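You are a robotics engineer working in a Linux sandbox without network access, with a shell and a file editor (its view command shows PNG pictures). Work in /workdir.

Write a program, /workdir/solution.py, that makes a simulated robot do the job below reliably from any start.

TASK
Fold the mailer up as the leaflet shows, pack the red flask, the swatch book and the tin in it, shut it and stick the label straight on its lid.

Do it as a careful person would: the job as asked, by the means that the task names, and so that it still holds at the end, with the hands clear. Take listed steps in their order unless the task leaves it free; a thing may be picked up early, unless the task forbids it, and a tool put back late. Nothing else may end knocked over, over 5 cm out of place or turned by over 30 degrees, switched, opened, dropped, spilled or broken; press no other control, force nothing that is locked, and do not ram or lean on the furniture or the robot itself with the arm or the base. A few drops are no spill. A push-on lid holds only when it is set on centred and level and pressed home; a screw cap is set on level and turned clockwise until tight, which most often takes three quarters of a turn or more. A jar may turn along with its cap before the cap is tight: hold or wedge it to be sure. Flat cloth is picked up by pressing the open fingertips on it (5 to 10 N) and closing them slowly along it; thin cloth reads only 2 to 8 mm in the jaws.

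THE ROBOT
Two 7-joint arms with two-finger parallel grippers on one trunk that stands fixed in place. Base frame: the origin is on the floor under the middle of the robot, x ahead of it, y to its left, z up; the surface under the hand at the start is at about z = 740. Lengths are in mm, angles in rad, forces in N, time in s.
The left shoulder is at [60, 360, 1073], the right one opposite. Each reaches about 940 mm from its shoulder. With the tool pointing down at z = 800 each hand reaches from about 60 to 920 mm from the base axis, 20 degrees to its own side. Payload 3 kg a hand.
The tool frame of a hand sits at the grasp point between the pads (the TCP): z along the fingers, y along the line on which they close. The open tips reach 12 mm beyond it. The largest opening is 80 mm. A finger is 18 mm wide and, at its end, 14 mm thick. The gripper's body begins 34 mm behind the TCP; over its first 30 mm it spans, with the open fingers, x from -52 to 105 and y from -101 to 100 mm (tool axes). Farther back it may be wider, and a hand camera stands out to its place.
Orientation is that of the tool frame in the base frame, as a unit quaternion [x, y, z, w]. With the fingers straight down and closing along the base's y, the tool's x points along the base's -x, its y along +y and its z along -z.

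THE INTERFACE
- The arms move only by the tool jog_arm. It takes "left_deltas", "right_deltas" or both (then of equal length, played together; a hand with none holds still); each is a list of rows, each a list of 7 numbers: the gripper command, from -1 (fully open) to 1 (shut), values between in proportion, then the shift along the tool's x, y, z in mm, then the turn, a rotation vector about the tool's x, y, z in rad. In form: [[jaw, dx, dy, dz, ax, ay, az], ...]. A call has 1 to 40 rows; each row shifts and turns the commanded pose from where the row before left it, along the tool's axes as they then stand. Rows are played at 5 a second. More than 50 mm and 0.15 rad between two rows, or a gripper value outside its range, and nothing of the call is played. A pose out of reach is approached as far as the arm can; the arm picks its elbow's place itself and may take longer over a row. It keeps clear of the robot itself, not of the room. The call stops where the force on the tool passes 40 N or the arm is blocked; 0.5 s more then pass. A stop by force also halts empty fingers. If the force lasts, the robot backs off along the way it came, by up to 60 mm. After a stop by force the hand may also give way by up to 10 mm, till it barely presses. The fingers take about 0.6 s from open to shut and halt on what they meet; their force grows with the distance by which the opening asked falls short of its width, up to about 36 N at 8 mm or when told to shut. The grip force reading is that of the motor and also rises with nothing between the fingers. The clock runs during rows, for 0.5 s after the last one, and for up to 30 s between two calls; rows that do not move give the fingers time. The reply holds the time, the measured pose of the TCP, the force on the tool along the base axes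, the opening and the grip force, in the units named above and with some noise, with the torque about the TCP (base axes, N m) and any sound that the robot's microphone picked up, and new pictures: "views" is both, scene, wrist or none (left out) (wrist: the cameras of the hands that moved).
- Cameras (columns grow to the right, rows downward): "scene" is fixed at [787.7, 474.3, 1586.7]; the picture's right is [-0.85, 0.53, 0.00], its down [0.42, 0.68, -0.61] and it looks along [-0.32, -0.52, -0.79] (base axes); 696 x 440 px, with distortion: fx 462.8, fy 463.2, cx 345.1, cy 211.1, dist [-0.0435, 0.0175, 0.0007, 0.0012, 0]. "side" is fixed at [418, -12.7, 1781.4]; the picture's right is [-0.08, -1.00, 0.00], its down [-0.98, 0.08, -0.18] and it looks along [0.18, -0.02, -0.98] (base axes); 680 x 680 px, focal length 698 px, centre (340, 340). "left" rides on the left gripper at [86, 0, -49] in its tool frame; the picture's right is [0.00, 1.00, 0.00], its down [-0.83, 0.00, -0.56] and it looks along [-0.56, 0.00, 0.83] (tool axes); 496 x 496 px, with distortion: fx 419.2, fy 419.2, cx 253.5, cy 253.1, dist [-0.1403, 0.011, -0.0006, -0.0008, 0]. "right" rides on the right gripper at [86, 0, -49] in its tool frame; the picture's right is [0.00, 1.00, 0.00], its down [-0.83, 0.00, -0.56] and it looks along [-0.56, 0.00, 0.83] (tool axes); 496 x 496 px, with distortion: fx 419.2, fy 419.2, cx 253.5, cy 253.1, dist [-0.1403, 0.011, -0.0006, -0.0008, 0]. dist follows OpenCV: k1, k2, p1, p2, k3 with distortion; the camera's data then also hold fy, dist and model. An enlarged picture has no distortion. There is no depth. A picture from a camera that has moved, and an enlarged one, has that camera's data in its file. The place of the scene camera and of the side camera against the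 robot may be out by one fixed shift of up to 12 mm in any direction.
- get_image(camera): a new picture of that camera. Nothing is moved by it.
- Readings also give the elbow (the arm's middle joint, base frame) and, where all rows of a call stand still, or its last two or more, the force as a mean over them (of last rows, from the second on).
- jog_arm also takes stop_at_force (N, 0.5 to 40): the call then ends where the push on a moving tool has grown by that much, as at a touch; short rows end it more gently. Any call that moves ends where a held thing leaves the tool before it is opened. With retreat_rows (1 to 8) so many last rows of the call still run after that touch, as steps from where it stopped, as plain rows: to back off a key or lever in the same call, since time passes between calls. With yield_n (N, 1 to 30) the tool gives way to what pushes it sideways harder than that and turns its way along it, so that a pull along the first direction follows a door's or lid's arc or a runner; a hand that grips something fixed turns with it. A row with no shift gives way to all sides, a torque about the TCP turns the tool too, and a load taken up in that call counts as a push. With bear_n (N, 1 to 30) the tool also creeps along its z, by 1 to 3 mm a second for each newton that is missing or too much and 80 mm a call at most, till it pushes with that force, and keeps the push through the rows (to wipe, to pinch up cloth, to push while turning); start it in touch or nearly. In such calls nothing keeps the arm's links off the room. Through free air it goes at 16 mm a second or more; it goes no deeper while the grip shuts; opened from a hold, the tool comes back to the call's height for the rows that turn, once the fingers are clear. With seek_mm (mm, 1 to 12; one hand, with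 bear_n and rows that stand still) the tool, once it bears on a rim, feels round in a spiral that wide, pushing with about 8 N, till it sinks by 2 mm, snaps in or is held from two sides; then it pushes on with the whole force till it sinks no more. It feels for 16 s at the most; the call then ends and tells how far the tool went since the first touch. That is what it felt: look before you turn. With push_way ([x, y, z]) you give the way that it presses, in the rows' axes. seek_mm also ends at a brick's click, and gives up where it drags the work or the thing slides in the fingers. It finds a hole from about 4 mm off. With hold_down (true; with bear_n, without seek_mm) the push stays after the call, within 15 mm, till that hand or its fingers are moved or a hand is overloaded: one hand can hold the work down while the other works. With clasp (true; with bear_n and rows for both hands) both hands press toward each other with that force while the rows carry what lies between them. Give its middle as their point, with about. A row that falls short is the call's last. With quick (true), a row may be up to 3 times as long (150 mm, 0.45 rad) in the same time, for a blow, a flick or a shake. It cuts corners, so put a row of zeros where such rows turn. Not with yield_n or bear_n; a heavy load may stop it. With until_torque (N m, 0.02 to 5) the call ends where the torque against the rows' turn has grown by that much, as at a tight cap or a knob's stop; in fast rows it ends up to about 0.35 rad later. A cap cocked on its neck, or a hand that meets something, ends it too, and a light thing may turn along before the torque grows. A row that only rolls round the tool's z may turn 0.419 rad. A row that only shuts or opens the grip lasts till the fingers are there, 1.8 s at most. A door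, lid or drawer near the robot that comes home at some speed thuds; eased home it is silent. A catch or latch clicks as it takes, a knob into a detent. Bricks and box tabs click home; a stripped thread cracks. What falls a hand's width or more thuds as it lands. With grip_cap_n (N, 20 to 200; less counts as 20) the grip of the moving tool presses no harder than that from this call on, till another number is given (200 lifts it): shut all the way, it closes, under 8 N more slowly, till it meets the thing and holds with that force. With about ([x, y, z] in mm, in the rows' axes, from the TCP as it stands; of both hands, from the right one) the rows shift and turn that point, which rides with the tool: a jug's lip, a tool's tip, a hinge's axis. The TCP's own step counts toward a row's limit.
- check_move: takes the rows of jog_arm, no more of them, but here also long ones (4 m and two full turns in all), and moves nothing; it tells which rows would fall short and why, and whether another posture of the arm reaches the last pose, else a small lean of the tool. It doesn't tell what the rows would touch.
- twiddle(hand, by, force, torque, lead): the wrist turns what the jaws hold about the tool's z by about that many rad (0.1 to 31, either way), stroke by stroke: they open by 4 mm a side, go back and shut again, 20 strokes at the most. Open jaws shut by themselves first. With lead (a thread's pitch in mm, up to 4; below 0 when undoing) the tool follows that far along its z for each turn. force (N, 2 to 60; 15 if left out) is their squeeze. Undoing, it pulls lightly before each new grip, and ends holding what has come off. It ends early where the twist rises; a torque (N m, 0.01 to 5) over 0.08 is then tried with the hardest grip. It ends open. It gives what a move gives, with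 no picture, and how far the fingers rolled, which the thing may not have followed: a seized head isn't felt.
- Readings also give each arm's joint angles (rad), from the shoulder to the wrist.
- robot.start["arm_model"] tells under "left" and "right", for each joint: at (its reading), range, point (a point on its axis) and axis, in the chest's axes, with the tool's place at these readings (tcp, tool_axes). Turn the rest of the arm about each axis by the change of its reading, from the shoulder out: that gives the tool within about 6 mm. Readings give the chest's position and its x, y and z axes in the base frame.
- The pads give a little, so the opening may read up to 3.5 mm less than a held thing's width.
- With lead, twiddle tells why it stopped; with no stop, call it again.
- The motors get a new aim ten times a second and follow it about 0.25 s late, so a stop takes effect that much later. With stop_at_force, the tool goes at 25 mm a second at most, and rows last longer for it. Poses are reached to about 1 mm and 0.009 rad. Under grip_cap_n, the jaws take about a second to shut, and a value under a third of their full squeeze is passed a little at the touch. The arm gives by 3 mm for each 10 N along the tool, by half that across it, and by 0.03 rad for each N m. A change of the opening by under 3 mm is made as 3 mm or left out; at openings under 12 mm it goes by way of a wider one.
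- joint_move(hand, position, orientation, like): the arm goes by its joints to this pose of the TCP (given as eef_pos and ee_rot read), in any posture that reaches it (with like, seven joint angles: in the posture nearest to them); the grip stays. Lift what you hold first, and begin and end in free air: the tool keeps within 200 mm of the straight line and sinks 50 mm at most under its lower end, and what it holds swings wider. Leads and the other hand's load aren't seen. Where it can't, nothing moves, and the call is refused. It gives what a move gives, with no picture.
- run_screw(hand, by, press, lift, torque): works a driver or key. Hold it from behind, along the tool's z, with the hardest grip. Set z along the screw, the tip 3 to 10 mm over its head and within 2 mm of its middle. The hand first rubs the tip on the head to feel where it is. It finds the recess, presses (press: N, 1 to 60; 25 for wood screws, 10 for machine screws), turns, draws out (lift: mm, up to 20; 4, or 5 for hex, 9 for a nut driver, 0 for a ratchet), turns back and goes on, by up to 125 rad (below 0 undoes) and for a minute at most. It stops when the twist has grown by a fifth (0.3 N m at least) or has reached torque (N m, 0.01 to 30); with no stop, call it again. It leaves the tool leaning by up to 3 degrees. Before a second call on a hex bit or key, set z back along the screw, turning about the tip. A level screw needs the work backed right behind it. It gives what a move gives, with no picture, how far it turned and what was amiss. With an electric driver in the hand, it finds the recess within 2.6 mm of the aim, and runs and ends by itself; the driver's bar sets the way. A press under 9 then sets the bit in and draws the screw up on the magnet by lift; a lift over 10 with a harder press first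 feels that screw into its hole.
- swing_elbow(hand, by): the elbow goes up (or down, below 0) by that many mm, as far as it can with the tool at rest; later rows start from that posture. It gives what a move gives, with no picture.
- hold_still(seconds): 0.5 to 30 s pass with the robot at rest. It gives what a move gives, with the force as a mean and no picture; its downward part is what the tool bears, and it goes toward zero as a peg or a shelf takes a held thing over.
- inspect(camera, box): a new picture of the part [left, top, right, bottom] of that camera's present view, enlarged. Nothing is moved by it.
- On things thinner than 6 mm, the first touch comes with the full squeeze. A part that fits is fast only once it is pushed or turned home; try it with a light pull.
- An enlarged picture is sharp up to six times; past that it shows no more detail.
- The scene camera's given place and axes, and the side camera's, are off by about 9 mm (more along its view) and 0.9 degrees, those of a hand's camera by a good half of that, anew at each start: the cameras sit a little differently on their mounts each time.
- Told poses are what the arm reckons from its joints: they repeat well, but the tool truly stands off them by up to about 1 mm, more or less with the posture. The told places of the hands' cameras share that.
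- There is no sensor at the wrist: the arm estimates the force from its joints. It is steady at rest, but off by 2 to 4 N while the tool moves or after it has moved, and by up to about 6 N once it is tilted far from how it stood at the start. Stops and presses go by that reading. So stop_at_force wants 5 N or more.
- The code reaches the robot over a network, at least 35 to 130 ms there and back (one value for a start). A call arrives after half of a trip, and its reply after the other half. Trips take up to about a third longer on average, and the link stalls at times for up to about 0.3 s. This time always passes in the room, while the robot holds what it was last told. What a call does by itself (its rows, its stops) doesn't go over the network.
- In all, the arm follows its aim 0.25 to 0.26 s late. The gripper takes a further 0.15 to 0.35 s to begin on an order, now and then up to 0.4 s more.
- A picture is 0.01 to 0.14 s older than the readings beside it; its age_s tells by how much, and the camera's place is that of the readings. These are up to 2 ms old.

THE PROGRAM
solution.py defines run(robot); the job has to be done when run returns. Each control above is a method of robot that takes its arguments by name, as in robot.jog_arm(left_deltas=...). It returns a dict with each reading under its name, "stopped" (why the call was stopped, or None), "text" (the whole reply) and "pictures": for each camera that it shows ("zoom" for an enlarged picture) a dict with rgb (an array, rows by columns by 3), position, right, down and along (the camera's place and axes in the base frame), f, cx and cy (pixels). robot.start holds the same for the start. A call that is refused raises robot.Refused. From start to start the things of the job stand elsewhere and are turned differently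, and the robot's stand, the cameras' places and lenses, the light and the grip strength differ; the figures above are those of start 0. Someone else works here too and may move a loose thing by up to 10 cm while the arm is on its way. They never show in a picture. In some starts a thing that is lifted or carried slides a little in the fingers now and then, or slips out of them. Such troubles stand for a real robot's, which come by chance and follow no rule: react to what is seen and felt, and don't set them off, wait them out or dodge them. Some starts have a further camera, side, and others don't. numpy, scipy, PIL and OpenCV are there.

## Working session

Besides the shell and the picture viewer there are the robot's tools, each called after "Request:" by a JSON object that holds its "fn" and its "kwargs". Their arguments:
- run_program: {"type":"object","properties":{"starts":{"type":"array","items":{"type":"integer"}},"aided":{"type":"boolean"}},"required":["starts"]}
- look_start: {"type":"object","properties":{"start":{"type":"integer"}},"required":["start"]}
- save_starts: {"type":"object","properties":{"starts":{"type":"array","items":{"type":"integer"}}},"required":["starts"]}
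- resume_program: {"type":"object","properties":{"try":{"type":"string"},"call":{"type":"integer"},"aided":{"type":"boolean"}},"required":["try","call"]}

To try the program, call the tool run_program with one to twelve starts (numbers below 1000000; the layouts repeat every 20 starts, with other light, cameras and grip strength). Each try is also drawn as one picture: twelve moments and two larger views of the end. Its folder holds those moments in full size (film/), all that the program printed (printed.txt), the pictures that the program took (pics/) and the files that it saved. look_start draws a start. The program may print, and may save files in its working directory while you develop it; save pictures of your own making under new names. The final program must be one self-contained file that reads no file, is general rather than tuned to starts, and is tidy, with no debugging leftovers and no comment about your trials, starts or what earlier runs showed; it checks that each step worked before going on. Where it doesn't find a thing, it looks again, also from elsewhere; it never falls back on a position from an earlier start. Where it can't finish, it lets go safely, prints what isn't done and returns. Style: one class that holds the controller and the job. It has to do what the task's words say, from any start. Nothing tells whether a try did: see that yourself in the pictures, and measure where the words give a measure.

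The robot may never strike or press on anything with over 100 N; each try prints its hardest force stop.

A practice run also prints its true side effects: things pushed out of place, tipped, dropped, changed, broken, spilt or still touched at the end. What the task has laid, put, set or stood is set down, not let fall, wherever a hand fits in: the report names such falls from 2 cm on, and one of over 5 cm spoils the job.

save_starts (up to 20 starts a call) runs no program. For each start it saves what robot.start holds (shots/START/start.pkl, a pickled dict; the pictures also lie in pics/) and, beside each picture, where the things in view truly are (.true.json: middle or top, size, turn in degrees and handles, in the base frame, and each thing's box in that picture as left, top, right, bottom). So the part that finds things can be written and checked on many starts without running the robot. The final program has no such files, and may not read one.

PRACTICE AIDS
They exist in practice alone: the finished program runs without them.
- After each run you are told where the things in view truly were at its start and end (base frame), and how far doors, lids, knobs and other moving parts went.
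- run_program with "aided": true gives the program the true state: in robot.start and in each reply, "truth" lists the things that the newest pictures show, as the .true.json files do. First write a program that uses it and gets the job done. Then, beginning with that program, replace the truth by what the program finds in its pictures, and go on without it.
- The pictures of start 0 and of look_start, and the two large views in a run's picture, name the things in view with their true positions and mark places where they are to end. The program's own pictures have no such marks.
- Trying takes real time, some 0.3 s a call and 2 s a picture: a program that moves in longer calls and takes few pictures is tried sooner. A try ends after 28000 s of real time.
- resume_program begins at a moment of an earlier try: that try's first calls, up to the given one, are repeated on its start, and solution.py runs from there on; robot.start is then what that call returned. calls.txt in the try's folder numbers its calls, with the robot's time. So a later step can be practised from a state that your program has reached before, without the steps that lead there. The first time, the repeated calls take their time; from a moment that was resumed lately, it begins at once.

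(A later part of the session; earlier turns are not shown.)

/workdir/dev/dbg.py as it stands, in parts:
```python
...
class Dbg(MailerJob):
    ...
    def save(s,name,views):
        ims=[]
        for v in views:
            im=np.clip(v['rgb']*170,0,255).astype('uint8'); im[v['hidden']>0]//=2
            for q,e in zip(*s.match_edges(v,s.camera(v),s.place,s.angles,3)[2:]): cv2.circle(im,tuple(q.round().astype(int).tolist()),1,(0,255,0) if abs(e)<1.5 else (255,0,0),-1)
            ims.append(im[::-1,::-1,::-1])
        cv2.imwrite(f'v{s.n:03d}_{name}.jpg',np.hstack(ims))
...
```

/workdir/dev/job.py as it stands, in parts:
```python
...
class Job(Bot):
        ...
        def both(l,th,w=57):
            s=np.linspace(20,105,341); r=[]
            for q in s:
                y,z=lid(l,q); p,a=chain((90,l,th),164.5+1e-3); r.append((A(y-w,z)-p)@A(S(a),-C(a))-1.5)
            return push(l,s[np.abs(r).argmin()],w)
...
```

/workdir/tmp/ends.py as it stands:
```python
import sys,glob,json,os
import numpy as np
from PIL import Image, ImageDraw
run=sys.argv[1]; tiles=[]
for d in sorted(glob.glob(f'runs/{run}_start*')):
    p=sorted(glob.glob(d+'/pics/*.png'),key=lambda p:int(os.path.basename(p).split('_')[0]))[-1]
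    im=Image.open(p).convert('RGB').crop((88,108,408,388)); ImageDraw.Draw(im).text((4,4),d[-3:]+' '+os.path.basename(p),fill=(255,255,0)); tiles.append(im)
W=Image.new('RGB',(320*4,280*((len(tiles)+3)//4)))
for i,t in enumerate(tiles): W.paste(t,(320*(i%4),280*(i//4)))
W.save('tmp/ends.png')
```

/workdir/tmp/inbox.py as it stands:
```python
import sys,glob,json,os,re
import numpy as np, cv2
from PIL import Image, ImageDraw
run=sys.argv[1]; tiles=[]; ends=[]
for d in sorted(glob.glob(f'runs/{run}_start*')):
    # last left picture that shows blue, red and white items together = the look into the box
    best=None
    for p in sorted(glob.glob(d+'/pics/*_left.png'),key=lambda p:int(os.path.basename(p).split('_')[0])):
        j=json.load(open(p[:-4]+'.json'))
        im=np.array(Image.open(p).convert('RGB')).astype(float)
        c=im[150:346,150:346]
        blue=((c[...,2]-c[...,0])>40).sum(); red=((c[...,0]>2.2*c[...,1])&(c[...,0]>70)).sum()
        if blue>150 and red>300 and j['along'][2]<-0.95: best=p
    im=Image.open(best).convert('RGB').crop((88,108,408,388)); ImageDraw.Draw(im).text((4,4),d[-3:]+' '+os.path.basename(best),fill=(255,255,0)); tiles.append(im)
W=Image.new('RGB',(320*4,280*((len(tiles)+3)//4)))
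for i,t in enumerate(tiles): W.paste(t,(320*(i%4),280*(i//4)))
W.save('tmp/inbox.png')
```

View /workdir/tmp/s215.png

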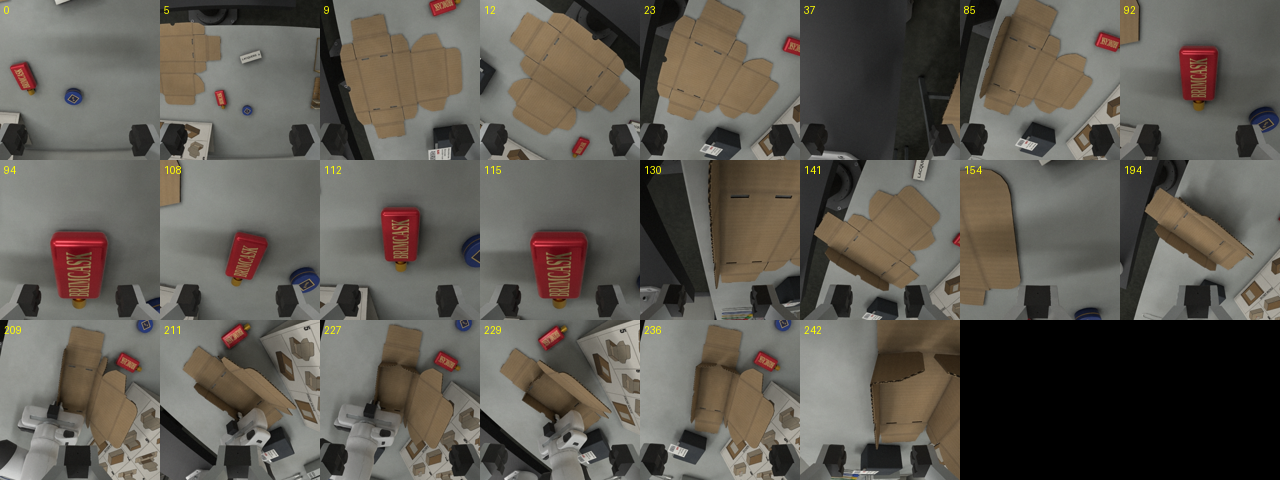

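Request:
{"fn": "run_program", "kwargs": {"starts": [300,301,302,303,304,305,306,307]}}

```text
start 300: the program ran to its end; ended at 1257 s after 603 calls; force stops 1, the hardest at 40 N; side effects: none; picture: runs/119_start300/film.png
truly, at the start (base frame, mm): mailer middle [556.0, -63.0, 742.0], turned -123.0 degrees; red flask middle [471.0, 275.0, 749.0], turned 169.0 degrees; mailer inside top [560.0, -66.0, 743.0], turned -123.0 degrees; swatch book middle [657.0, 255.0, 748.0], turned 120.0 degrees; tin middle [552.0, 272.0, 749.0], turned 171.0 degrees; label middle [671.0, -326.0, 815.0], turned -122.0 degrees; mailer right back ear middle [564.0, -205.0, 742.0], turned to -0.0 degrees (shut 90.0, open 0.0); mailer back wall middle [627.0, -109.0, 742.0], turned to -0.1 degrees (shut 90.0, open 0.0); mailer right outer wall middle [491.0, -165.0, 742.0], turned to 0.0 degrees (shut 90.0, open 0.0); mailer right lid wing middle [642.0, -240.0, 742.0], turned to 0.0 degrees (shut 90.0, open 0.0); mailer right wall top middle [474.0, -191.0, 742.0], turned to -0.0 degrees (shut 90.0, open 0.0); mailer lid middle [696.0, -154.0, 742.0], turned to 0.0 degrees (shut 90.0, open 0.0); mailer right inner wall middle [458.0, -217.0, 742.0], turned to 0.0 degrees (shut 90.0, open 0.0); mailer left front ear middle [549.0, 78.0, 742.0], turned to -0.0 degrees (shut 90.0, open 0.0); mailer right front ear middle [425.0, -115.0, 742.0], turned to -0.0 degrees (shut 90.0, open 0.0); mailer front wall middle [486.0, -18.0, 742.0], turned to -0.0 degrees (shut 90.0, open 0.0)
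truly, at the end (base frame, mm): mailer middle [545.0, 25.0, 741.0], turned -113.0 degrees; red flask middle [563.0, 68.0, 752.0], turned 62.0 degrees; mailer inside top [549.0, 23.0, 743.0], turned -113.0 degrees; swatch book middle [525.0, -21.0, 751.0], turned 67.0 degrees; tin middle [531.0, 24.0, 752.0], turned 177.0 degrees; label middle [531.0, 7.0, 796.0], turned -113.0 degrees; case cover middle [513.0, 650.0, 788.0], turned -90.0 degrees; short divider middle [640.0, 650.0, 768.0], turned -90.0 degrees; short divider middle [670.0, 650.0, 768.0], turned -90.0 degrees; short divider middle [700.0, 650.0, 768.0], turned -90.0 degrees; label feeder middle [709.0, -350.0, 777.0], turned -122.0 degrees; white lead middle [535.0, -745.0, 743.0]; long divider middle [730.0, 650.0, 768.0], turned -90.0 degrees; white plug middle [664.0, -720.0, 747.0], turned -90.0 degrees; long divider middle [760.0, 650.0, 768.0], turned -90.0 degrees; white plug middle [664.0, -770.0, 747.0], turned -90.0 degrees
truly, parts that move: mailer right back ear turns from 90 (shut) to 0 (open) degrees: -0 at the start, -22.2 to 138.9 on the way, 89.5 at the end; mailer back wall turns from 90 (shut) to 0 (open) degrees: -0.1 at the start, -0.1 to 144.3 on the way, 90.9 at the end; mailer right outer wall turns from 90 (shut) to 0 (open) degrees: 0 at the start, 0 to 90.5 on the way, 89.5 at the end; mailer right lid wing turns from 90 (shut) to 0 (open) degrees: 0 at the start, -0.1 to 159.5 on the way, 95.3 at the end; mailer right wall top turns from 90 (shut) to 0 (open) degrees: -0 at the start, -0 to 90.1 on the way, 87.7 at the end; mailer lid turns from 90 (shut) to 0 (open) degrees: 0 at the start, -33.2 to 91.5 on the way, 91.5 at the end; mailer right inner wall turns from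 90 (shut) to 0 (open) degrees: 0 at the start, 0 to 122.4 on the way, 91.5 at the end; mailer left front ear turns from 90 (shut) to 0 (open) degrees: -0 at the start, -5.1 to 137.6 on the way, 89.5 at the end
Trouble: stopped in row 5 (right hand): the force on the tool passed its limit at 40 N (the readings are from after the stop); the commanded pose is now the measured one
The mailer is folded, packed, shut and labelled.

start 301: the program ran to its end; ended at 1308 s after 633 calls; force stops 0; side effects: none; picture: runs/119_start301/film.png
truly, at the start (base frame, mm): mailer middle [401.0, -75.0, 742.0], turned -49.0 degrees; red flask middle [381.0, 247.0, 749.0], turned -84.0 degrees; mailer inside top [404.0, -73.0, 743.0], turned -49.0 degrees; swatch book middle [419.0, 427.0, 748.0], turned -93.0 degrees; tin middle [575.0, 234.0, 749.0], turned 34.0 degrees; label middle [436.0, -345.0, 815.0], turned -89.0 degrees; mailer right wall top middle [502.0, -189.0, 742.0], turned to -0.0 degrees (shut 90.0, open 0.0); mailer right outer wall middle [481.0, -166.0, 742.0], turned to 0.0 degrees (shut 90.0, open 0.0); mailer right back ear middle [539.0, -107.0, 742.0], turned to -0.0 degrees (shut 90.0, open 0.0); mailer right inner wall middle [522.0, -212.0, 742.0], turned to 0.0 degrees (shut 90.0, open 0.0); label feeder middle [481.0, -345.0, 777.0], turned -89.0 degrees; mailer right front ear middle [415.0, -216.0, 742.0], turned to -0.0 degrees (shut 90.0, open 0.0); mailer right lid wing middle [595.0, -41.0, 741.0], turned to 0.0 degrees (shut 90.0, open 0.0); mailer left lid wing middle [460.0, 112.0, 741.0], turned to 0.0 degrees (shut 90.0, open 0.0); mailer back wall middle [465.0, -20.0, 742.0], turned to -0.1 degrees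 (shut 90.0, open 0.0); mailer tuck flap middle [586.0, 87.0, 741.0], turned to 0.0 degrees (shut 90.0, open 0.0)
truly, at the end (base frame, mm): mailer middle [440.0, -33.0, 741.0], turned -77.0 degrees; red flask middle [429.0, 13.0, 752.0], turned -78.0 degrees; mailer inside top [444.0, -32.0, 743.0], turned -77.0 degrees; swatch book middle [452.0, -81.0, 751.0], turned -77.0 degrees; tin middle [431.0, -40.0, 752.0], turned -73.0 degrees; label middle [440.0, -56.0, 796.0], turned -78.0 degrees; label feeder middle [481.0, -345.0, 777.0], turned -89.0 degrees; short divider middle [520.0, 700.0, 768.0], turned -90.0 degrees; white plug middle [514.0, -670.0, 747.0], turned -90.0 degrees; short divider middle [550.0, 700.0, 768.0], turned -90.0 degrees; long divider middle [580.0, 700.0, 768.0], turned -90.0 degrees; long divider middle [610.0, 700.0, 768.0], turned -90.0 degrees; white lead middle [385.0, -695.0, 743.0]; white plug middle [514.0, -720.0, 747.0], turned -90.0 degrees; mailer right wall top middle [460.0, -121.0, 797.0], turned to 86.7 degrees (shut 90.0, open 0.0)
truly, parts that move: mailer right wall top turns from 90 (shut) to 0 (open) degrees: -0 at the start, -0 to 89.1 on the way, 86.7 at the end; mailer right outer wall turns from 90 (shut) to 0 (open) degrees: 0 at the start, 0 to 90.5 on the way, 89.5 at the end; mailer right back ear turns from 90 (shut) to 0 (open) degrees: -0 at the start, -23.5 to 139.5 on the way, 89.5 at the end; mailer right inner wall turns from 90 (shut) to 0 (open) degrees: 0 at the start, 0 to 119.7 on the way, 92.5 at the end; mailer right front ear turns from 90 (shut) to 0 (open) degrees: -0 at the start, -4.1 to 136.2 on the way, 89.5 at the end; mailer right lid wing turns from 90 (shut) to 0 (open) degrees: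 0 at the start, 0 to 158.9 on the way, 94.2 at the end; mailer left lid wing turns from 90 (shut) to 0 (open) degrees: 0 at the start, 0 to 158.6 on the way, 95 at the end; mailer back wall turns from 90 (shut) to 0 (open) degrees: -0.1 at the start, -0.1 to 144.7 on the way, 90.9 at the end
Trouble: stopped in row 5 (left hand): the held thing left the tool; the commanded pose is now the measured one
The mailer is folded, packed, shut and labelled.

start 302: the program ran to its end; ended at 1261 s after 641 calls; force stops 0; side effects: none; picture: runs/119_start302/film.png
truly, at the start (base frame, mm): mailer middle [415.0, -63.0, 742.0], turned -100.0 degrees; red flask middle [492.0, 134.0, 752.0], turned 63.0 degrees; mailer inside top [419.0, -63.0, 743.0], turned -100.0 degrees; swatch book middle [478.0, 263.0, 748.0], turned -120.0 degrees; tin middle [306.0, 137.0, 749.0], turned 10.0 degrees; label middle [554.0, -430.0, 815.0], turned -94.0 degrees; mailer left inner wall middle [445.0, 117.0, 742.0], turned to -0.0 degrees (shut 90.0, open 0.0); mailer left wall top middle [440.0, 87.0, 742.0], turned to -0.0 degrees (shut 90.0, open 0.0); mailer left back ear middle [515.0, 37.0, 741.0], turned to 0.0 degrees (shut 90.0, open 0.0); mailer right back ear middle [477.0, -190.0, 741.0], turned to 0.0 degrees (shut 90.0, open 0.0); mailer left outer wall middle [435.0, 57.0, 742.0], turned to 0.0 degrees (shut 90.0, open 0.0); mailer right lid wing middle [563.0, -191.0, 741.0], turned to 0.0 degrees (shut 90.0, open 0.0); mailer right inner wall middle [384.0, -242.0, 742.0], turned to -0.0 degrees (shut 90.0, open 0.0); label feeder middle [599.0, -433.0, 777.0], turned -94.0 degrees; mailer right wall top middle [389.0, -213.0, 742.0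], turned to -0.0 degrees (shut 90.0, open 0.0); mailer left lid wing middle [597.0, 10.0, 741.0], turned to 0.0 degrees (shut 90.0, open 0.0)
truly, at the end (base frame, mm): mailer middle [480.0, -14.0, 741.0], turned -94.0 degrees; red flask middle [486.0, 32.0, 752.0], turned 80.0 degrees; mailer inside top [484.0, -14.0, 743.0], turned -94.0 degrees; swatch book middle [476.0, -64.0, 751.0], turned -94.0 degrees; tin middle [469.0, -19.0, 752.0], turned 52.0 degrees; label middle [471.0, -50.0, 796.0], turned -94.0 degrees; short divider middle [520.0, 600.0, 768.0], turned -90.0 degrees; case cover middle [363.0, 600.0, 788.0], turned -90.0 degrees; short divider middle [550.0, 600.0, 768.0], turned -90.0 degrees; label feeder middle [599.0, -433.0, 777.0], turned -94.0 degrees; long divider middle [580.0, 600.0, 768.0], turned -90.0 degrees; long divider middle [610.0, 600.0, 768.0], turned -90.0 degrees; white plug middle [514.0, -770.0, 747.0], turned -90.0 degrees; white lead middle [385.0, -795.0, 743.0]; white plug middle [514.0, -820.0, 747.0], turned -90.0 degrees
truly, parts that move: mailer left inner wall turns from 90 (shut) to 0 (open) degrees: -0 at the start, -0 to 98.7 on the way, 88.2 at the end; mailer left wall top turns from 90 (shut) to 0 (open) degrees: -0 at the start, -0 to 99.4 on the way, 91.1 at the end; mailer left back ear turns from 90 (shut) to 0 (open) degrees: 0 at the start, -22.5 to 139.1 on the way, 89.5 at the end; mailer right back ear turns from 90 (shut) to 0 (open) degrees: 0 at the start, -22.5 to 140.2 on the way, 89.5 at the end; mailer left outer wall turns from 90 (shut) to 0 (open) degrees: 0 at the start, 0 to 90.5 on the way, 89.5 at the end; mailer right lid wing turns from 90 (shut) to 0 (open) degrees: 0 at the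 start, -0.1 to 160.4 on the way, 95.9 at the end; mailer right inner wall turns from 90 (shut) to 0 (open) degrees: -0 at the start, -0 to 120.5 on the way, 91.1 at the end; mailer right wall top turns from 90 (shut) to 0 (open) degrees: -0 at the start, -0 to 90.2 on the way, 88.2 at the end
Trouble: stopped in row 9 (left hand): the held thing left the tool; the commanded pose is now the measured one
The mailer is folded, packed, shut and labelled.

start 303: the program ran to its end; ended at 1218 s after 637 calls; force stops 1, the hardest at 40 N; side effects: none; picture: runs/119_start303/film.png
truly, at the start (base frame, mm): mailer middle [446.0, -42.0, 742.0], turned -106.0 degrees; red flask middle [393.0, 159.0, 749.0], turned 132.0 degrees; mailer inside top [450.0, -43.0, 743.0], turned -106.0 degrees; swatch book middle [437.0, 349.0, 748.0], turned 164.0 degrees; tin middle [550.0, 257.0, 749.0], turned -60.0 degrees; label middle [455.0, -382.0, 815.0], turned -53.0 degrees; mailer right back ear middle [494.0, -175.0, 742.0], turned to -0.0 degrees (shut 90.0, open 0.0); mailer right lid wing middle [579.0, -186.0, 742.0], turned to 0.0 degrees (shut 90.0, open 0.0); mailer right outer wall middle [413.0, -158.0, 742.0], turned to 0.0 degrees (shut 90.0, open 0.0); mailer back wall middle [527.0, -65.0, 742.0], turned to -0.1 degrees (shut 90.0, open 0.0); mailer right wall top middle [404.0, -188.0, 742.0], turned to -0.0 degrees (shut 90.0, open 0.0); label feeder middle [491.0, -355.0, 777.0], turned -53.0 degrees; mailer lid middle [606.0, -87.0, 742.0], turned to 0.0 degrees (shut 90.0, open 0.0); mailer right inner wall middle [396.0, -217.0, 742.0], turned to 0.0 degrees (shut 90.0, open 0.0); mailer tuck flap middle [682.0, -109.0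, 741.0], turned to -0.0 degrees (shut 90.0, open 0.0); mailer right front ear middle [335.0, -129.0, 742.0], turned to -0.0 degrees (shut 90.0, open 0.0)
truly, at the end (base frame, mm): mailer middle [535.0, -37.0, 741.0], turned -100.0 degrees; red flask middle [546.0, 10.0, 752.0], turned 72.0 degrees; mailer inside top [539.0, -37.0, 743.0], turned -100.0 degrees; swatch book middle [526.0, -84.0, 751.0], turned 80.0 degrees; tin middle [523.0, -39.0, 752.0], turned -39.0 degrees; label middle [523.0, -72.0, 796.0], turned -101.0 degrees; label feeder middle [491.0, -355.0, 777.0], turned -53.0 degrees; white plug middle [564.0, -720.0, 747.0], turned -90.0 degrees; white lead middle [435.0, -745.0, 743.0]; white plug middle [564.0, -770.0, 747.0], turned -90.0 degrees; mailer right wall top middle [519.0, -125.0, 797.0], turned to 88.0 degrees (shut 90.0, open 0.0)
truly, parts that move: mailer right back ear turns from 90 (shut) to 0 (open) degrees: -0 at the start, -19 to 138.7 on the way, 89.5 at the end; mailer right lid wing turns from 90 (shut) to 0 (open) degrees: 0 at the start, -0.1 to 159.9 on the way, 94.3 at the end; mailer right outer wall turns from 90 (shut) to 0 (open) degrees: 0 at the start, 0 to 90.6 on the way, 89.5 at the end; mailer back wall turns from 90 (shut) to 0 (open) degrees: -0.1 at the start, -0.1 to 143.1 on the way, 90.9 at the end; mailer right wall top turns from 90 (shut) to 0 (open) degrees: -0 at the start, -0 to 90 on the way, 88 at the end; mailer lid turns from 90 (shut) to 0 (open) degrees: 0 at the start, -30.9 to 91.5 on the way, 91.5 at the end; mailer right inner wall turns from 90 (shut) to 0 (open) degrees: 0 at the start, 0 to 123.9 on the way, 91.2 at the end; mailer tuck flap turns from 90 (shut) to 0 (open) degrees: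 -0 at the start, -1.2 to 120.5 on the way, 88 at the end
Trouble: stopped in row 2 (right hand): the force on the tool passed its limit at 40 N (the readings are from after the stop); the commanded pose is now the measured one
The mailer is folded, packed, shut and labelled.

start 304: the program ran to its end; ended at 1260 s after 618 calls; force stops 0; side effects: none; picture: runs/119_start304/film.png
truly, at the start (base frame, mm): mailer middle [432.0, -154.0, 742.0], turned -79.0 degrees; red flask middle [437.0, 214.0, 749.0], turned -77.0 degrees; mailer inside top [436.0, -153.0, 743.0], turned -79.0 degrees; swatch book middle [513.0, 75.0, 748.0], turned 156.0 degrees; tin middle [394.0, 128.0, 749.0], turned 77.0 degrees; label middle [509.0, -448.0, 815.0], turned -61.0 degrees; label feeder middle [548.0, -426.0, 777.0], turned -61.0 degrees; mailer right inner wall middle [467.0, -332.0, 742.0], turned to 0.0 degrees (shut 90.0, open 0.0); mailer right wall top middle [461.0, -303.0, 742.0], turned to -0.0 degrees (shut 90.0, open 0.0); mailer right outer wall middle [455.0, -272.0, 742.0], turned to 0.0 degrees (shut 90.0, open 0.0); mailer right back ear middle [535.0, -250.0, 742.0], turned to -0.0 degrees (shut 90.0, open 0.0); mailer right front ear middle [373.0, -282.0, 742.0], turned to -0.0 degrees (shut 90.0, open 0.0); mailer right lid wing middle [616.0, -221.0, 742.0], turned to 0.0 degrees (shut 90.0, open 0.0); mailer back wall middle [514.0, -137.0, 742.0], turned to -0.1 degrees (shut 90.0, open 0.0); mailer lid middle [595.0, -121.0, 742.0], turned to 0.0 degrees (shut 90.0, open 0.0); mailer front wall middle [350.0, -170.0, 742.0], turned to -0.0 degrees (shut 90.0, open 0.0)
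truly, at the end (base frame, mm): mailer middle [536.0, -64.0, 741.0], turned -93.0 degrees; red flask middle [538.0, -16.0, 752.0], turned -93.0 degrees; mailer inside top [540.0, -64.0, 743.0], turned -93.0 degrees; swatch book middle [534.0, -112.0, 751.0], turned 87.0 degrees; tin middle [525.0, -67.0, 752.0], turned 75.0 degrees; label middle [530.0, -85.0, 796.0], turned -94.0 degrees; case cover middle [413.0, 600.0, 788.0], turned -90.0 degrees; label feeder middle [548.0, -426.0, 777.0], turned -61.0 degrees; short divider middle [540.0, 600.0, 768.0], turned -90.0 degrees; short divider middle [570.0, 600.0, 768.0], turned -90.0 degrees; short divider middle [600.0, 600.0, 768.0], turned -90.0 degrees; long divider middle [630.0, 600.0, 768.0], turned -90.0 degrees; long divider middle [660.0, 600.0, 768.0], turned -90.0 degrees; mailer right wall top middle [531.0, -154.0, 797.0], turned to 87.7 degrees (shut 90.0, open 0.0); mailer right outer wall middle [531.0, -157.0, 769.0], turned to 89.5 degrees (shut 90.0, open 0.0); mailer right front ear middle [499.0, -152.0, 768.0], turned to 89.5 degrees (shut 90.0, open 0.0)
truly, parts that move: mailer right inner wall turns from 90 (shut) to 0 (open) degrees: 0 at the start, 0 to 121.5 on the way, 91.6 at the end; mailer right wall top turns from 90 (shut) to 0 (open) degrees: -0 at the start, -0 to 90 on the way, 87.7 at the end; mailer right outer wall turns from 90 (shut) to 0 (open) degrees: 0 at the start, 0 to 90.5 on the way, 89.5 at the end; mailer right back ear turns from 90 (shut) to 0 (open) degrees: -0 at the start, -22.9 to 140.7 on the way, 89.5 at the end; mailer right front ear turns from 90 (shut) to 0 (open) degrees: -0 at the start, -3.7 to 136.1 on the way, 89.5 at the end; mailer right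 lid wing turns from 90 (shut) to 0 (open) degrees: 0 at the start, 0 to 159.3 on the way, 95.3 at the end; mailer back wall turns from 90 (shut) to 0 (open) degrees: -0.1 at the start, -0.1 to 144.5 on the way, 90.9 at the end; mailer lid turns from 90 (shut) to 0 (open) degrees: 0 at the start, -35.5 to 91.5 on the way, 91.5 at the end
The mailer is folded, packed, shut and labelled.

start 305: the program ran to its end; ended at 1299 s after 641 calls; force stops 0; side effects: none; picture: runs/119_start305/film.png
truly, at the start (base frame, mm): mailer middle [343.0, -25.0, 742.0], turned -86.0 degrees; red flask middle [476.0, 262.0, 749.0], turned -54.0 degrees; mailer inside top [347.0, -25.0, 743.0], turned -86.0 degrees; swatch book middle [535.0, 368.0, 748.0], turned 62.0 degrees; tin middle [277.0, 300.0, 749.0], turned -40.0 degrees; label middle [510.0, -332.0, 815.0], turned -77.0 degrees; label feeder middle [553.0, -321.0, 777.0], turned -77.0 degrees; mailer leaflet middle [756.0, -2.0, 873.0], turned -96.0 degrees; mailer left inner wall middle [330.0, 157.0, 742.0], turned to 0.0 degrees (shut 90.0, open 0.0); mailer left lid wing middle [503.0, 89.0, 742.0], turned to 0.0 degrees (shut 90.0, open 0.0); mailer left back ear middle [417.0, 95.0, 742.0], turned to -0.0 degrees (shut 90.0, open 0.0); mailer left wall top middle [332.0, 126.0, 742.0], turned to -0.0 degrees (shut 90.0, open 0.0); mailer right lid wing middle [517.0, -115.0, 742.0], turned to 0.0 degrees (shut 90.0, open 0.0); short divider middle [500.0, 700.0, 768.0], turned -90.0 degrees; mailer left outer wall middle [334.0, 96.0, 742.0], turned to 0.0 degrees (shut 90.0, open 0.0); short divider middle [470.0, 700.0, 768.0], turned -90.0 degrees
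truly, at the end (base frame, mm): mailer middle [450.0, 60.0, 741.0], turned -99.0 degrees; red flask middle [459.0, 107.0, 752.0], turned -99.0 degrees; mailer inside top [454.0, 59.0, 743.0], turned -99.0 degrees; swatch book middle [442.0, 11.0, 751.0], turned 81.0 degrees; tin middle [440.0, 56.0, 752.0], turned 16.0 degrees; label middle [442.0, 36.0, 796.0], turned -98.0 degrees; label feeder middle [553.0, -321.0, 777.0], turned -77.0 degrees; short divider middle [470.0, 700.0, 768.0], turned -90.0 degrees; short divider middle [500.0, 700.0, 768.0], turned -90.0 degrees; white plug middle [464.0, -670.0, 747.0], turned -90.0 degrees; short divider middle [440.0, 700.0, 768.0], turned -90.0 degrees; long divider middle [530.0, 700.0, 768.0], turned -90.0 degrees; long divider middle [560.0, 700.0, 768.0], turned -90.0 degrees; case cover middle [313.0, 700.0, 788.0], turned -90.0 degrees; white plug middle [464.0, -720.0, 747.0], turned -90.0 degrees; white lead middle [335.0, -695.0, 743.0]
truly, parts that move: mailer left inner wall turns from 90 (shut) to 0 (open) degrees: 0 at the start, 0 to 106.6 on the way, 89.6 at the end; mailer left lid wing turns from 90 (shut) to 0 (open) degrees: 0 at the start, 0 to 159.5 on the way, 94.6 at the end; mailer left back ear turns from 90 (shut) to 0 (open) degrees: -0 at the start, -25.7 to 137.7 on the way, 89.5 at the end; mailer left wall top turns from 90 (shut) to 0 (open) degrees: -0 at the start, -0 to 99.4 on the way, 89.6 at the end; mailer right lid wing turns from 90 (shut) to 0 (open) degrees: 0 at the start, 0 to 158.9 on the way, 94.8 at the end; mailer left outer wall turns from 90 (shut) to 0 (open) degrees: 0 at the start, 0 to 90.5 on the way, 89.5 at the end; mailer tuck flap turns from 90 (shut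) to 0 (open) degrees: -0 at the start, -1.3 to 119.4 on the way, 88 at the end; mailer right back ear turns from 90 (shut) to 0 (open) degrees: -0 at the start, -25.7 to 137.8 on the way, 89.5 at the end
Trouble: stopped in row 5 (left hand): the held thing left the tool; the commanded pose is now the measured one
Trouble: a path is out of reach
The mailer is folded, packed, shut and labelled.

start 306: the program ran to its end; ended at 1185 s after 609 calls; force stops 0; side effects: none; picture: runs/119_start306/film.png
truly, at the start (base frame, mm): mailer middle [372.0, -3.0, 741.0], turned -82.0 degrees; red flask middle [372.0, 249.0, 749.0], turned 68.0 degrees; mailer inside top [376.0, -3.0, 743.0], turned -82.0 degrees; swatch book middle [538.0, 309.0, 748.0], turned 114.0 degrees; tin middle [430.0, 347.0, 749.0], turned 151.0 degrees; label middle [320.0, -363.0, 815.0], turned -101.0 degrees; mailer right back ear middle [469.0, -106.0, 741.0], turned to 0.0 degrees (shut 90.0, open 0.0); mailer right lid wing middle [552.0, -81.0, 741.0], turned to 0.0 degrees (shut 90.0, open 0.0); mailer right wall top middle [393.0, -154.0, 741.0], turned to 0.0 degrees (shut 90.0, open 0.0); mailer right outer wall middle [388.0, -123.0, 741.0], turned to -0.0 degrees (shut 90.0, open 0.0); mailer right inner wall middle [397.0, -184.0, 741.0], turned to 0.0 degrees (shut 90.0, open 0.0); mailer left inner wall middle [347.0, 177.0, 741.0], turned to 0.0 degrees (shut 90.0, open 0.0); mailer back wall middle [455.0, 8.0, 741.0], turned to -0.0 degrees (shut 90.0, open 0.0); mailer lid middle [537.0, 20.0, 741.0], turned to -0.0 degrees (shut 90.0, open 0.0); mailer left wall top middle [351.0, 147.0, 741.0], turned to 0.0 degrees (shut 90.0, open 0.0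); mailer leaflet middle [785.0, -106.0, 873.0], turned -91.0 degrees
truly, at the end (base frame, mm): mailer middle [480.0, 94.0, 741.0], turned -108.0 degrees; red flask middle [500.0, 138.0, 752.0], turned 64.0 degrees; mailer inside top [484.0, 92.0, 743.0], turned -108.0 degrees; swatch book middle [465.0, 47.0, 751.0], turned 73.0 degrees; tin middle [469.0, 93.0, 752.0], turned 163.0 degrees; label middle [469.0, 73.0, 796.0], turned -108.0 degrees; label feeder middle [364.0, -372.0, 777.0], turned -101.0 degrees; short divider middle [490.0, 700.0, 768.0], turned -90.0 degrees; short divider middle [520.0, 700.0, 768.0], turned -90.0 degrees; white plug middle [514.0, -670.0, 747.0], turned -90.0 degrees; case cover middle [363.0, 700.0, 788.0], turned -90.0 degrees; short divider middle [550.0, 700.0, 768.0], turned -90.0 degrees; long divider middle [580.0, 700.0, 768.0], turned -90.0 degrees; long divider middle [610.0, 700.0, 768.0], turned -90.0 degrees; white lead middle [385.0, -695.0, 743.0]; white plug middle [514.0, -720.0, 747.0], turned -90.0 degrees
truly, parts that move: mailer right back ear turns from 90 (shut) to 0 (open) degrees: 0 at the start, -19.1 to 139.8 on the way, 89.5 at the end; mailer right lid wing turns from 90 (shut) to 0 (open) degrees: 0 at the start, -0.4 to 159.6 on the way, 94.9 at the end; mailer right wall top turns from 90 (shut) to 0 (open) degrees: 0 at the start, 0 to 89.1 on the way, 86.8 at the end; mailer right outer wall turns from 90 (shut) to 0 (open) degrees: -0 at the start, -0 to 90.5 on the way, 89.5 at the end; mailer right inner wall turns from 90 (shut) to 0 (open) degrees: 0 at the start, 0 to 122.1 on the way, 92.4 at the end; mailer left inner wall turns from 90 (shut) to 0 (open) degrees: 0 at the start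, 0 to 105 on the way, 89.5 at the end; mailer back wall turns from 90 (shut) to 0 (open) degrees: -0 at the start, -0.1 to 143.1 on the way, 91.1 at the end; mailer lid turns from 90 (shut) to 0 (open) degrees: -0 at the start, -32.2 to 91.3 on the way, 91.3 at the end
The mailer is folded, packed, shut and labelled.

start 307: the program ran to its end; ended at 1254 s after 628 calls; force stops 0; side effects: none; picture: runs/119_start307/film.png
truly, at the start (base frame, mm): mailer middle [386.0, 8.0, 742.0], turned 150.0 degrees; red flask middle [307.0, 224.0, 749.0], turned -104.0 degrees; mailer inside top [384.0, 5.0, 743.0], turned 150.0 degrees; swatch book middle [574.0, 287.0, 748.0], turned -22.0 degrees; tin middle [411.0, 366.0, 749.0], turned -27.0 degrees; label middle [461.0, -338.0, 815.0], turned -77.0 degrees; mailer back wall middle [344.0, -65.0, 742.0], turned to -0.1 degrees (shut 90.0, open 0.0); mailer left back ear middle [445.0, -121.0, 742.0], turned to -0.0 degrees (shut 90.0, open 0.0); mailer left outer wall middle [491.0, -52.0, 742.0], turned to -0.0 degrees (shut 90.0, open 0.0); mailer left wall top middle [518.0, -67.0, 742.0], turned to -0.0 degrees (shut 90.0, open 0.0); mailer lid middle [303.0, -136.0, 742.0], turned to 0.0 degrees (shut 90.0, open 0.0); mailer left lid wing middle [391.0, -188.0, 742.0], turned to -0.0 degrees (shut 90.0, open 0.0); mailer left inner wall middle [544.0, -83.0, 742.0], turned to 0.0 degrees (shut 90.0, open 0.0); mailer front wall middle [428.0, 81.0, 742.0], turned to -0.0 degrees (shut 90.0, open 0.0); mailer left front ear middle [527.0, 23.0, 742.0], turned to -0.0 degrees (shut 90.0, open 0.0); mailer right back ear middle [246.0, -6.0, 742.0], turned to -0.0 degrees (shut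 90.0, open 0.0)
truly, at the end (base frame, mm): mailer middle [485.0, -24.0, 741.0], turned -85.0 degrees; red flask middle [480.0, 22.0, 752.0], turned -85.0 degrees; mailer inside top [489.0, -24.0, 743.0], turned -85.0 degrees; swatch book middle [491.0, -73.0, 751.0], turned -84.0 degrees; tin middle [475.0, -30.0, 752.0], turned -51.0 degrees; label middle [481.0, -43.0, 796.0], turned -85.0 degrees; label feeder middle [505.0, -328.0, 777.0], turned -77.0 degrees; short divider middle [490.0, 700.0, 768.0], turned -90.0 degrees; short divider middle [520.0, 700.0, 768.0], turned -90.0 degrees; white plug middle [514.0, -670.0, 747.0], turned -90.0 degrees; short divider middle [550.0, 700.0, 768.0], turned -90.0 degrees; long divider middle [580.0, 700.0, 768.0], turned -90.0 degrees; long divider middle [610.0, 700.0, 768.0], turned -90.0 degrees; white lead middle [385.0, -695.0, 743.0]; white plug middle [514.0, -720.0, 747.0], turned -90.0 degrees
truly, parts that move: mailer back wall turns from 90 (shut) to 0 (open) degrees: -0.1 at the start, -0.1 to 145.6 on the way, 90.9 at the end; mailer left back ear turns from 90 (shut) to 0 (open) degrees: -0 at the start, -26.2 to 138.6 on the way, 89.5 at the end; mailer left outer wall turns from 90 (shut) to 0 (open) degrees: -0 at the start, -0 to 90.5 on the way, 89.5 at the end; mailer left wall top turns from 90 (shut) to 0 (open) degrees: -0 at the start, -0 to 98.9 on the way, 89.4 at the end; mailer lid turns from 90 (shut) to 0 (open) degrees: 0 at the start, -36.2 to 91.5 on the way, 91.5 at the end; mailer left lid wing turns from 90 (shut) to 0 (open) degrees: -0 at the start, -0 to 157.8 on the way, 94.3 at the end; mailer left inner wall turns from 90 (shut) to 0 (open) degrees: 0 at the start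, 0 to 109.2 on the way, 89.9 at the end; mailer front wall turns from 90 (shut) to 0 (open) degrees: -0 at the start, -0 to 139.2 on the way, 89.3 at the end
The mailer is folded, packed, shut and labelled.
```

```bash
cd /workdir; python tmp/ends.py 119; python tmp/inbox.py 119; python - <<'E'
from PIL import Image
a,b=Image.open('tmp/inbox.png'),Image.open('tmp/ends.png')
W=Image.new('RGB',(1280,1120)); W.paste(a,(0,0)); W.paste(b,(0,560)); W.save('tmp/both.png')
E
cmp solution.py dev/core.py && cmp solution.py runs/119_start307/solution.py && cmp solution.py runs/118_start208/solution.py && echo same; grep -h -c Trouble runs/11[89]_start*/printed.txt | tr '\n' ' '; grep -h -i -E 'fell|fall|drop' runs/11[89]_start*/printed.txt; grep -n -E '^(import|from) ' solution.py; grep -c '^class ' solution.py; wc -l solution.py
```

```text
same
0 0 0 1 0 0 0 2 0 0 0 0 1 1 1 1 0 2 0 0 6:import contextlib
7:import itertools
8:import re
10:import cv2
11:import numpy as np
12:from scipy import ndimage
13:from scipy.spatial import cKDTree
14:from scipy.spatial.distance import cdist
15:from scipy.spatial.transform import Rotation
1
2055 solution.py
```

View /workdir/tmp/both.png

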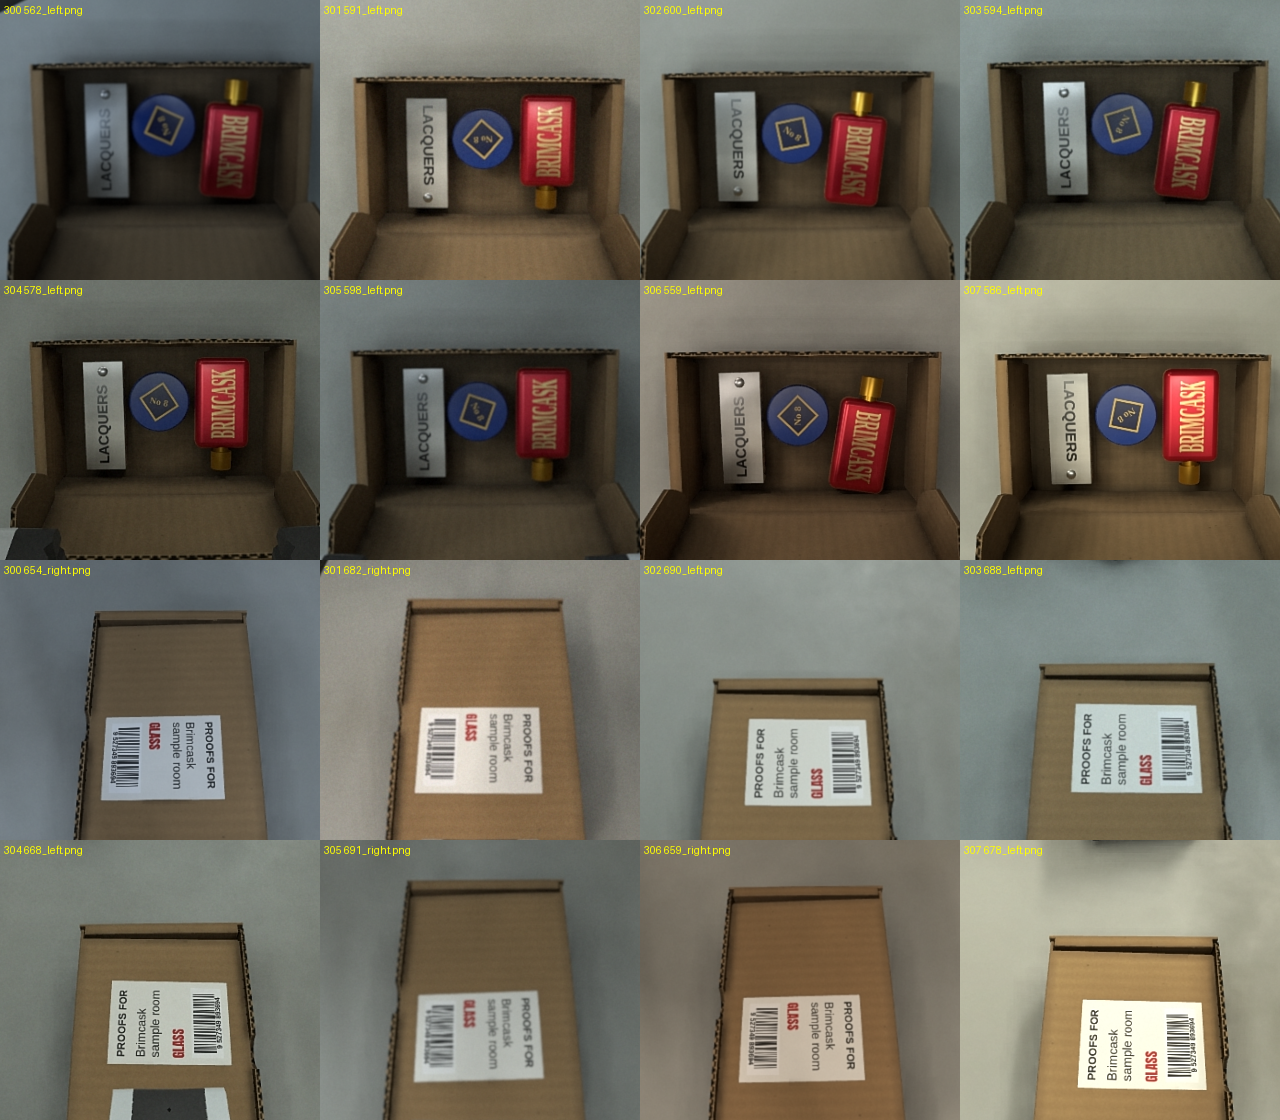

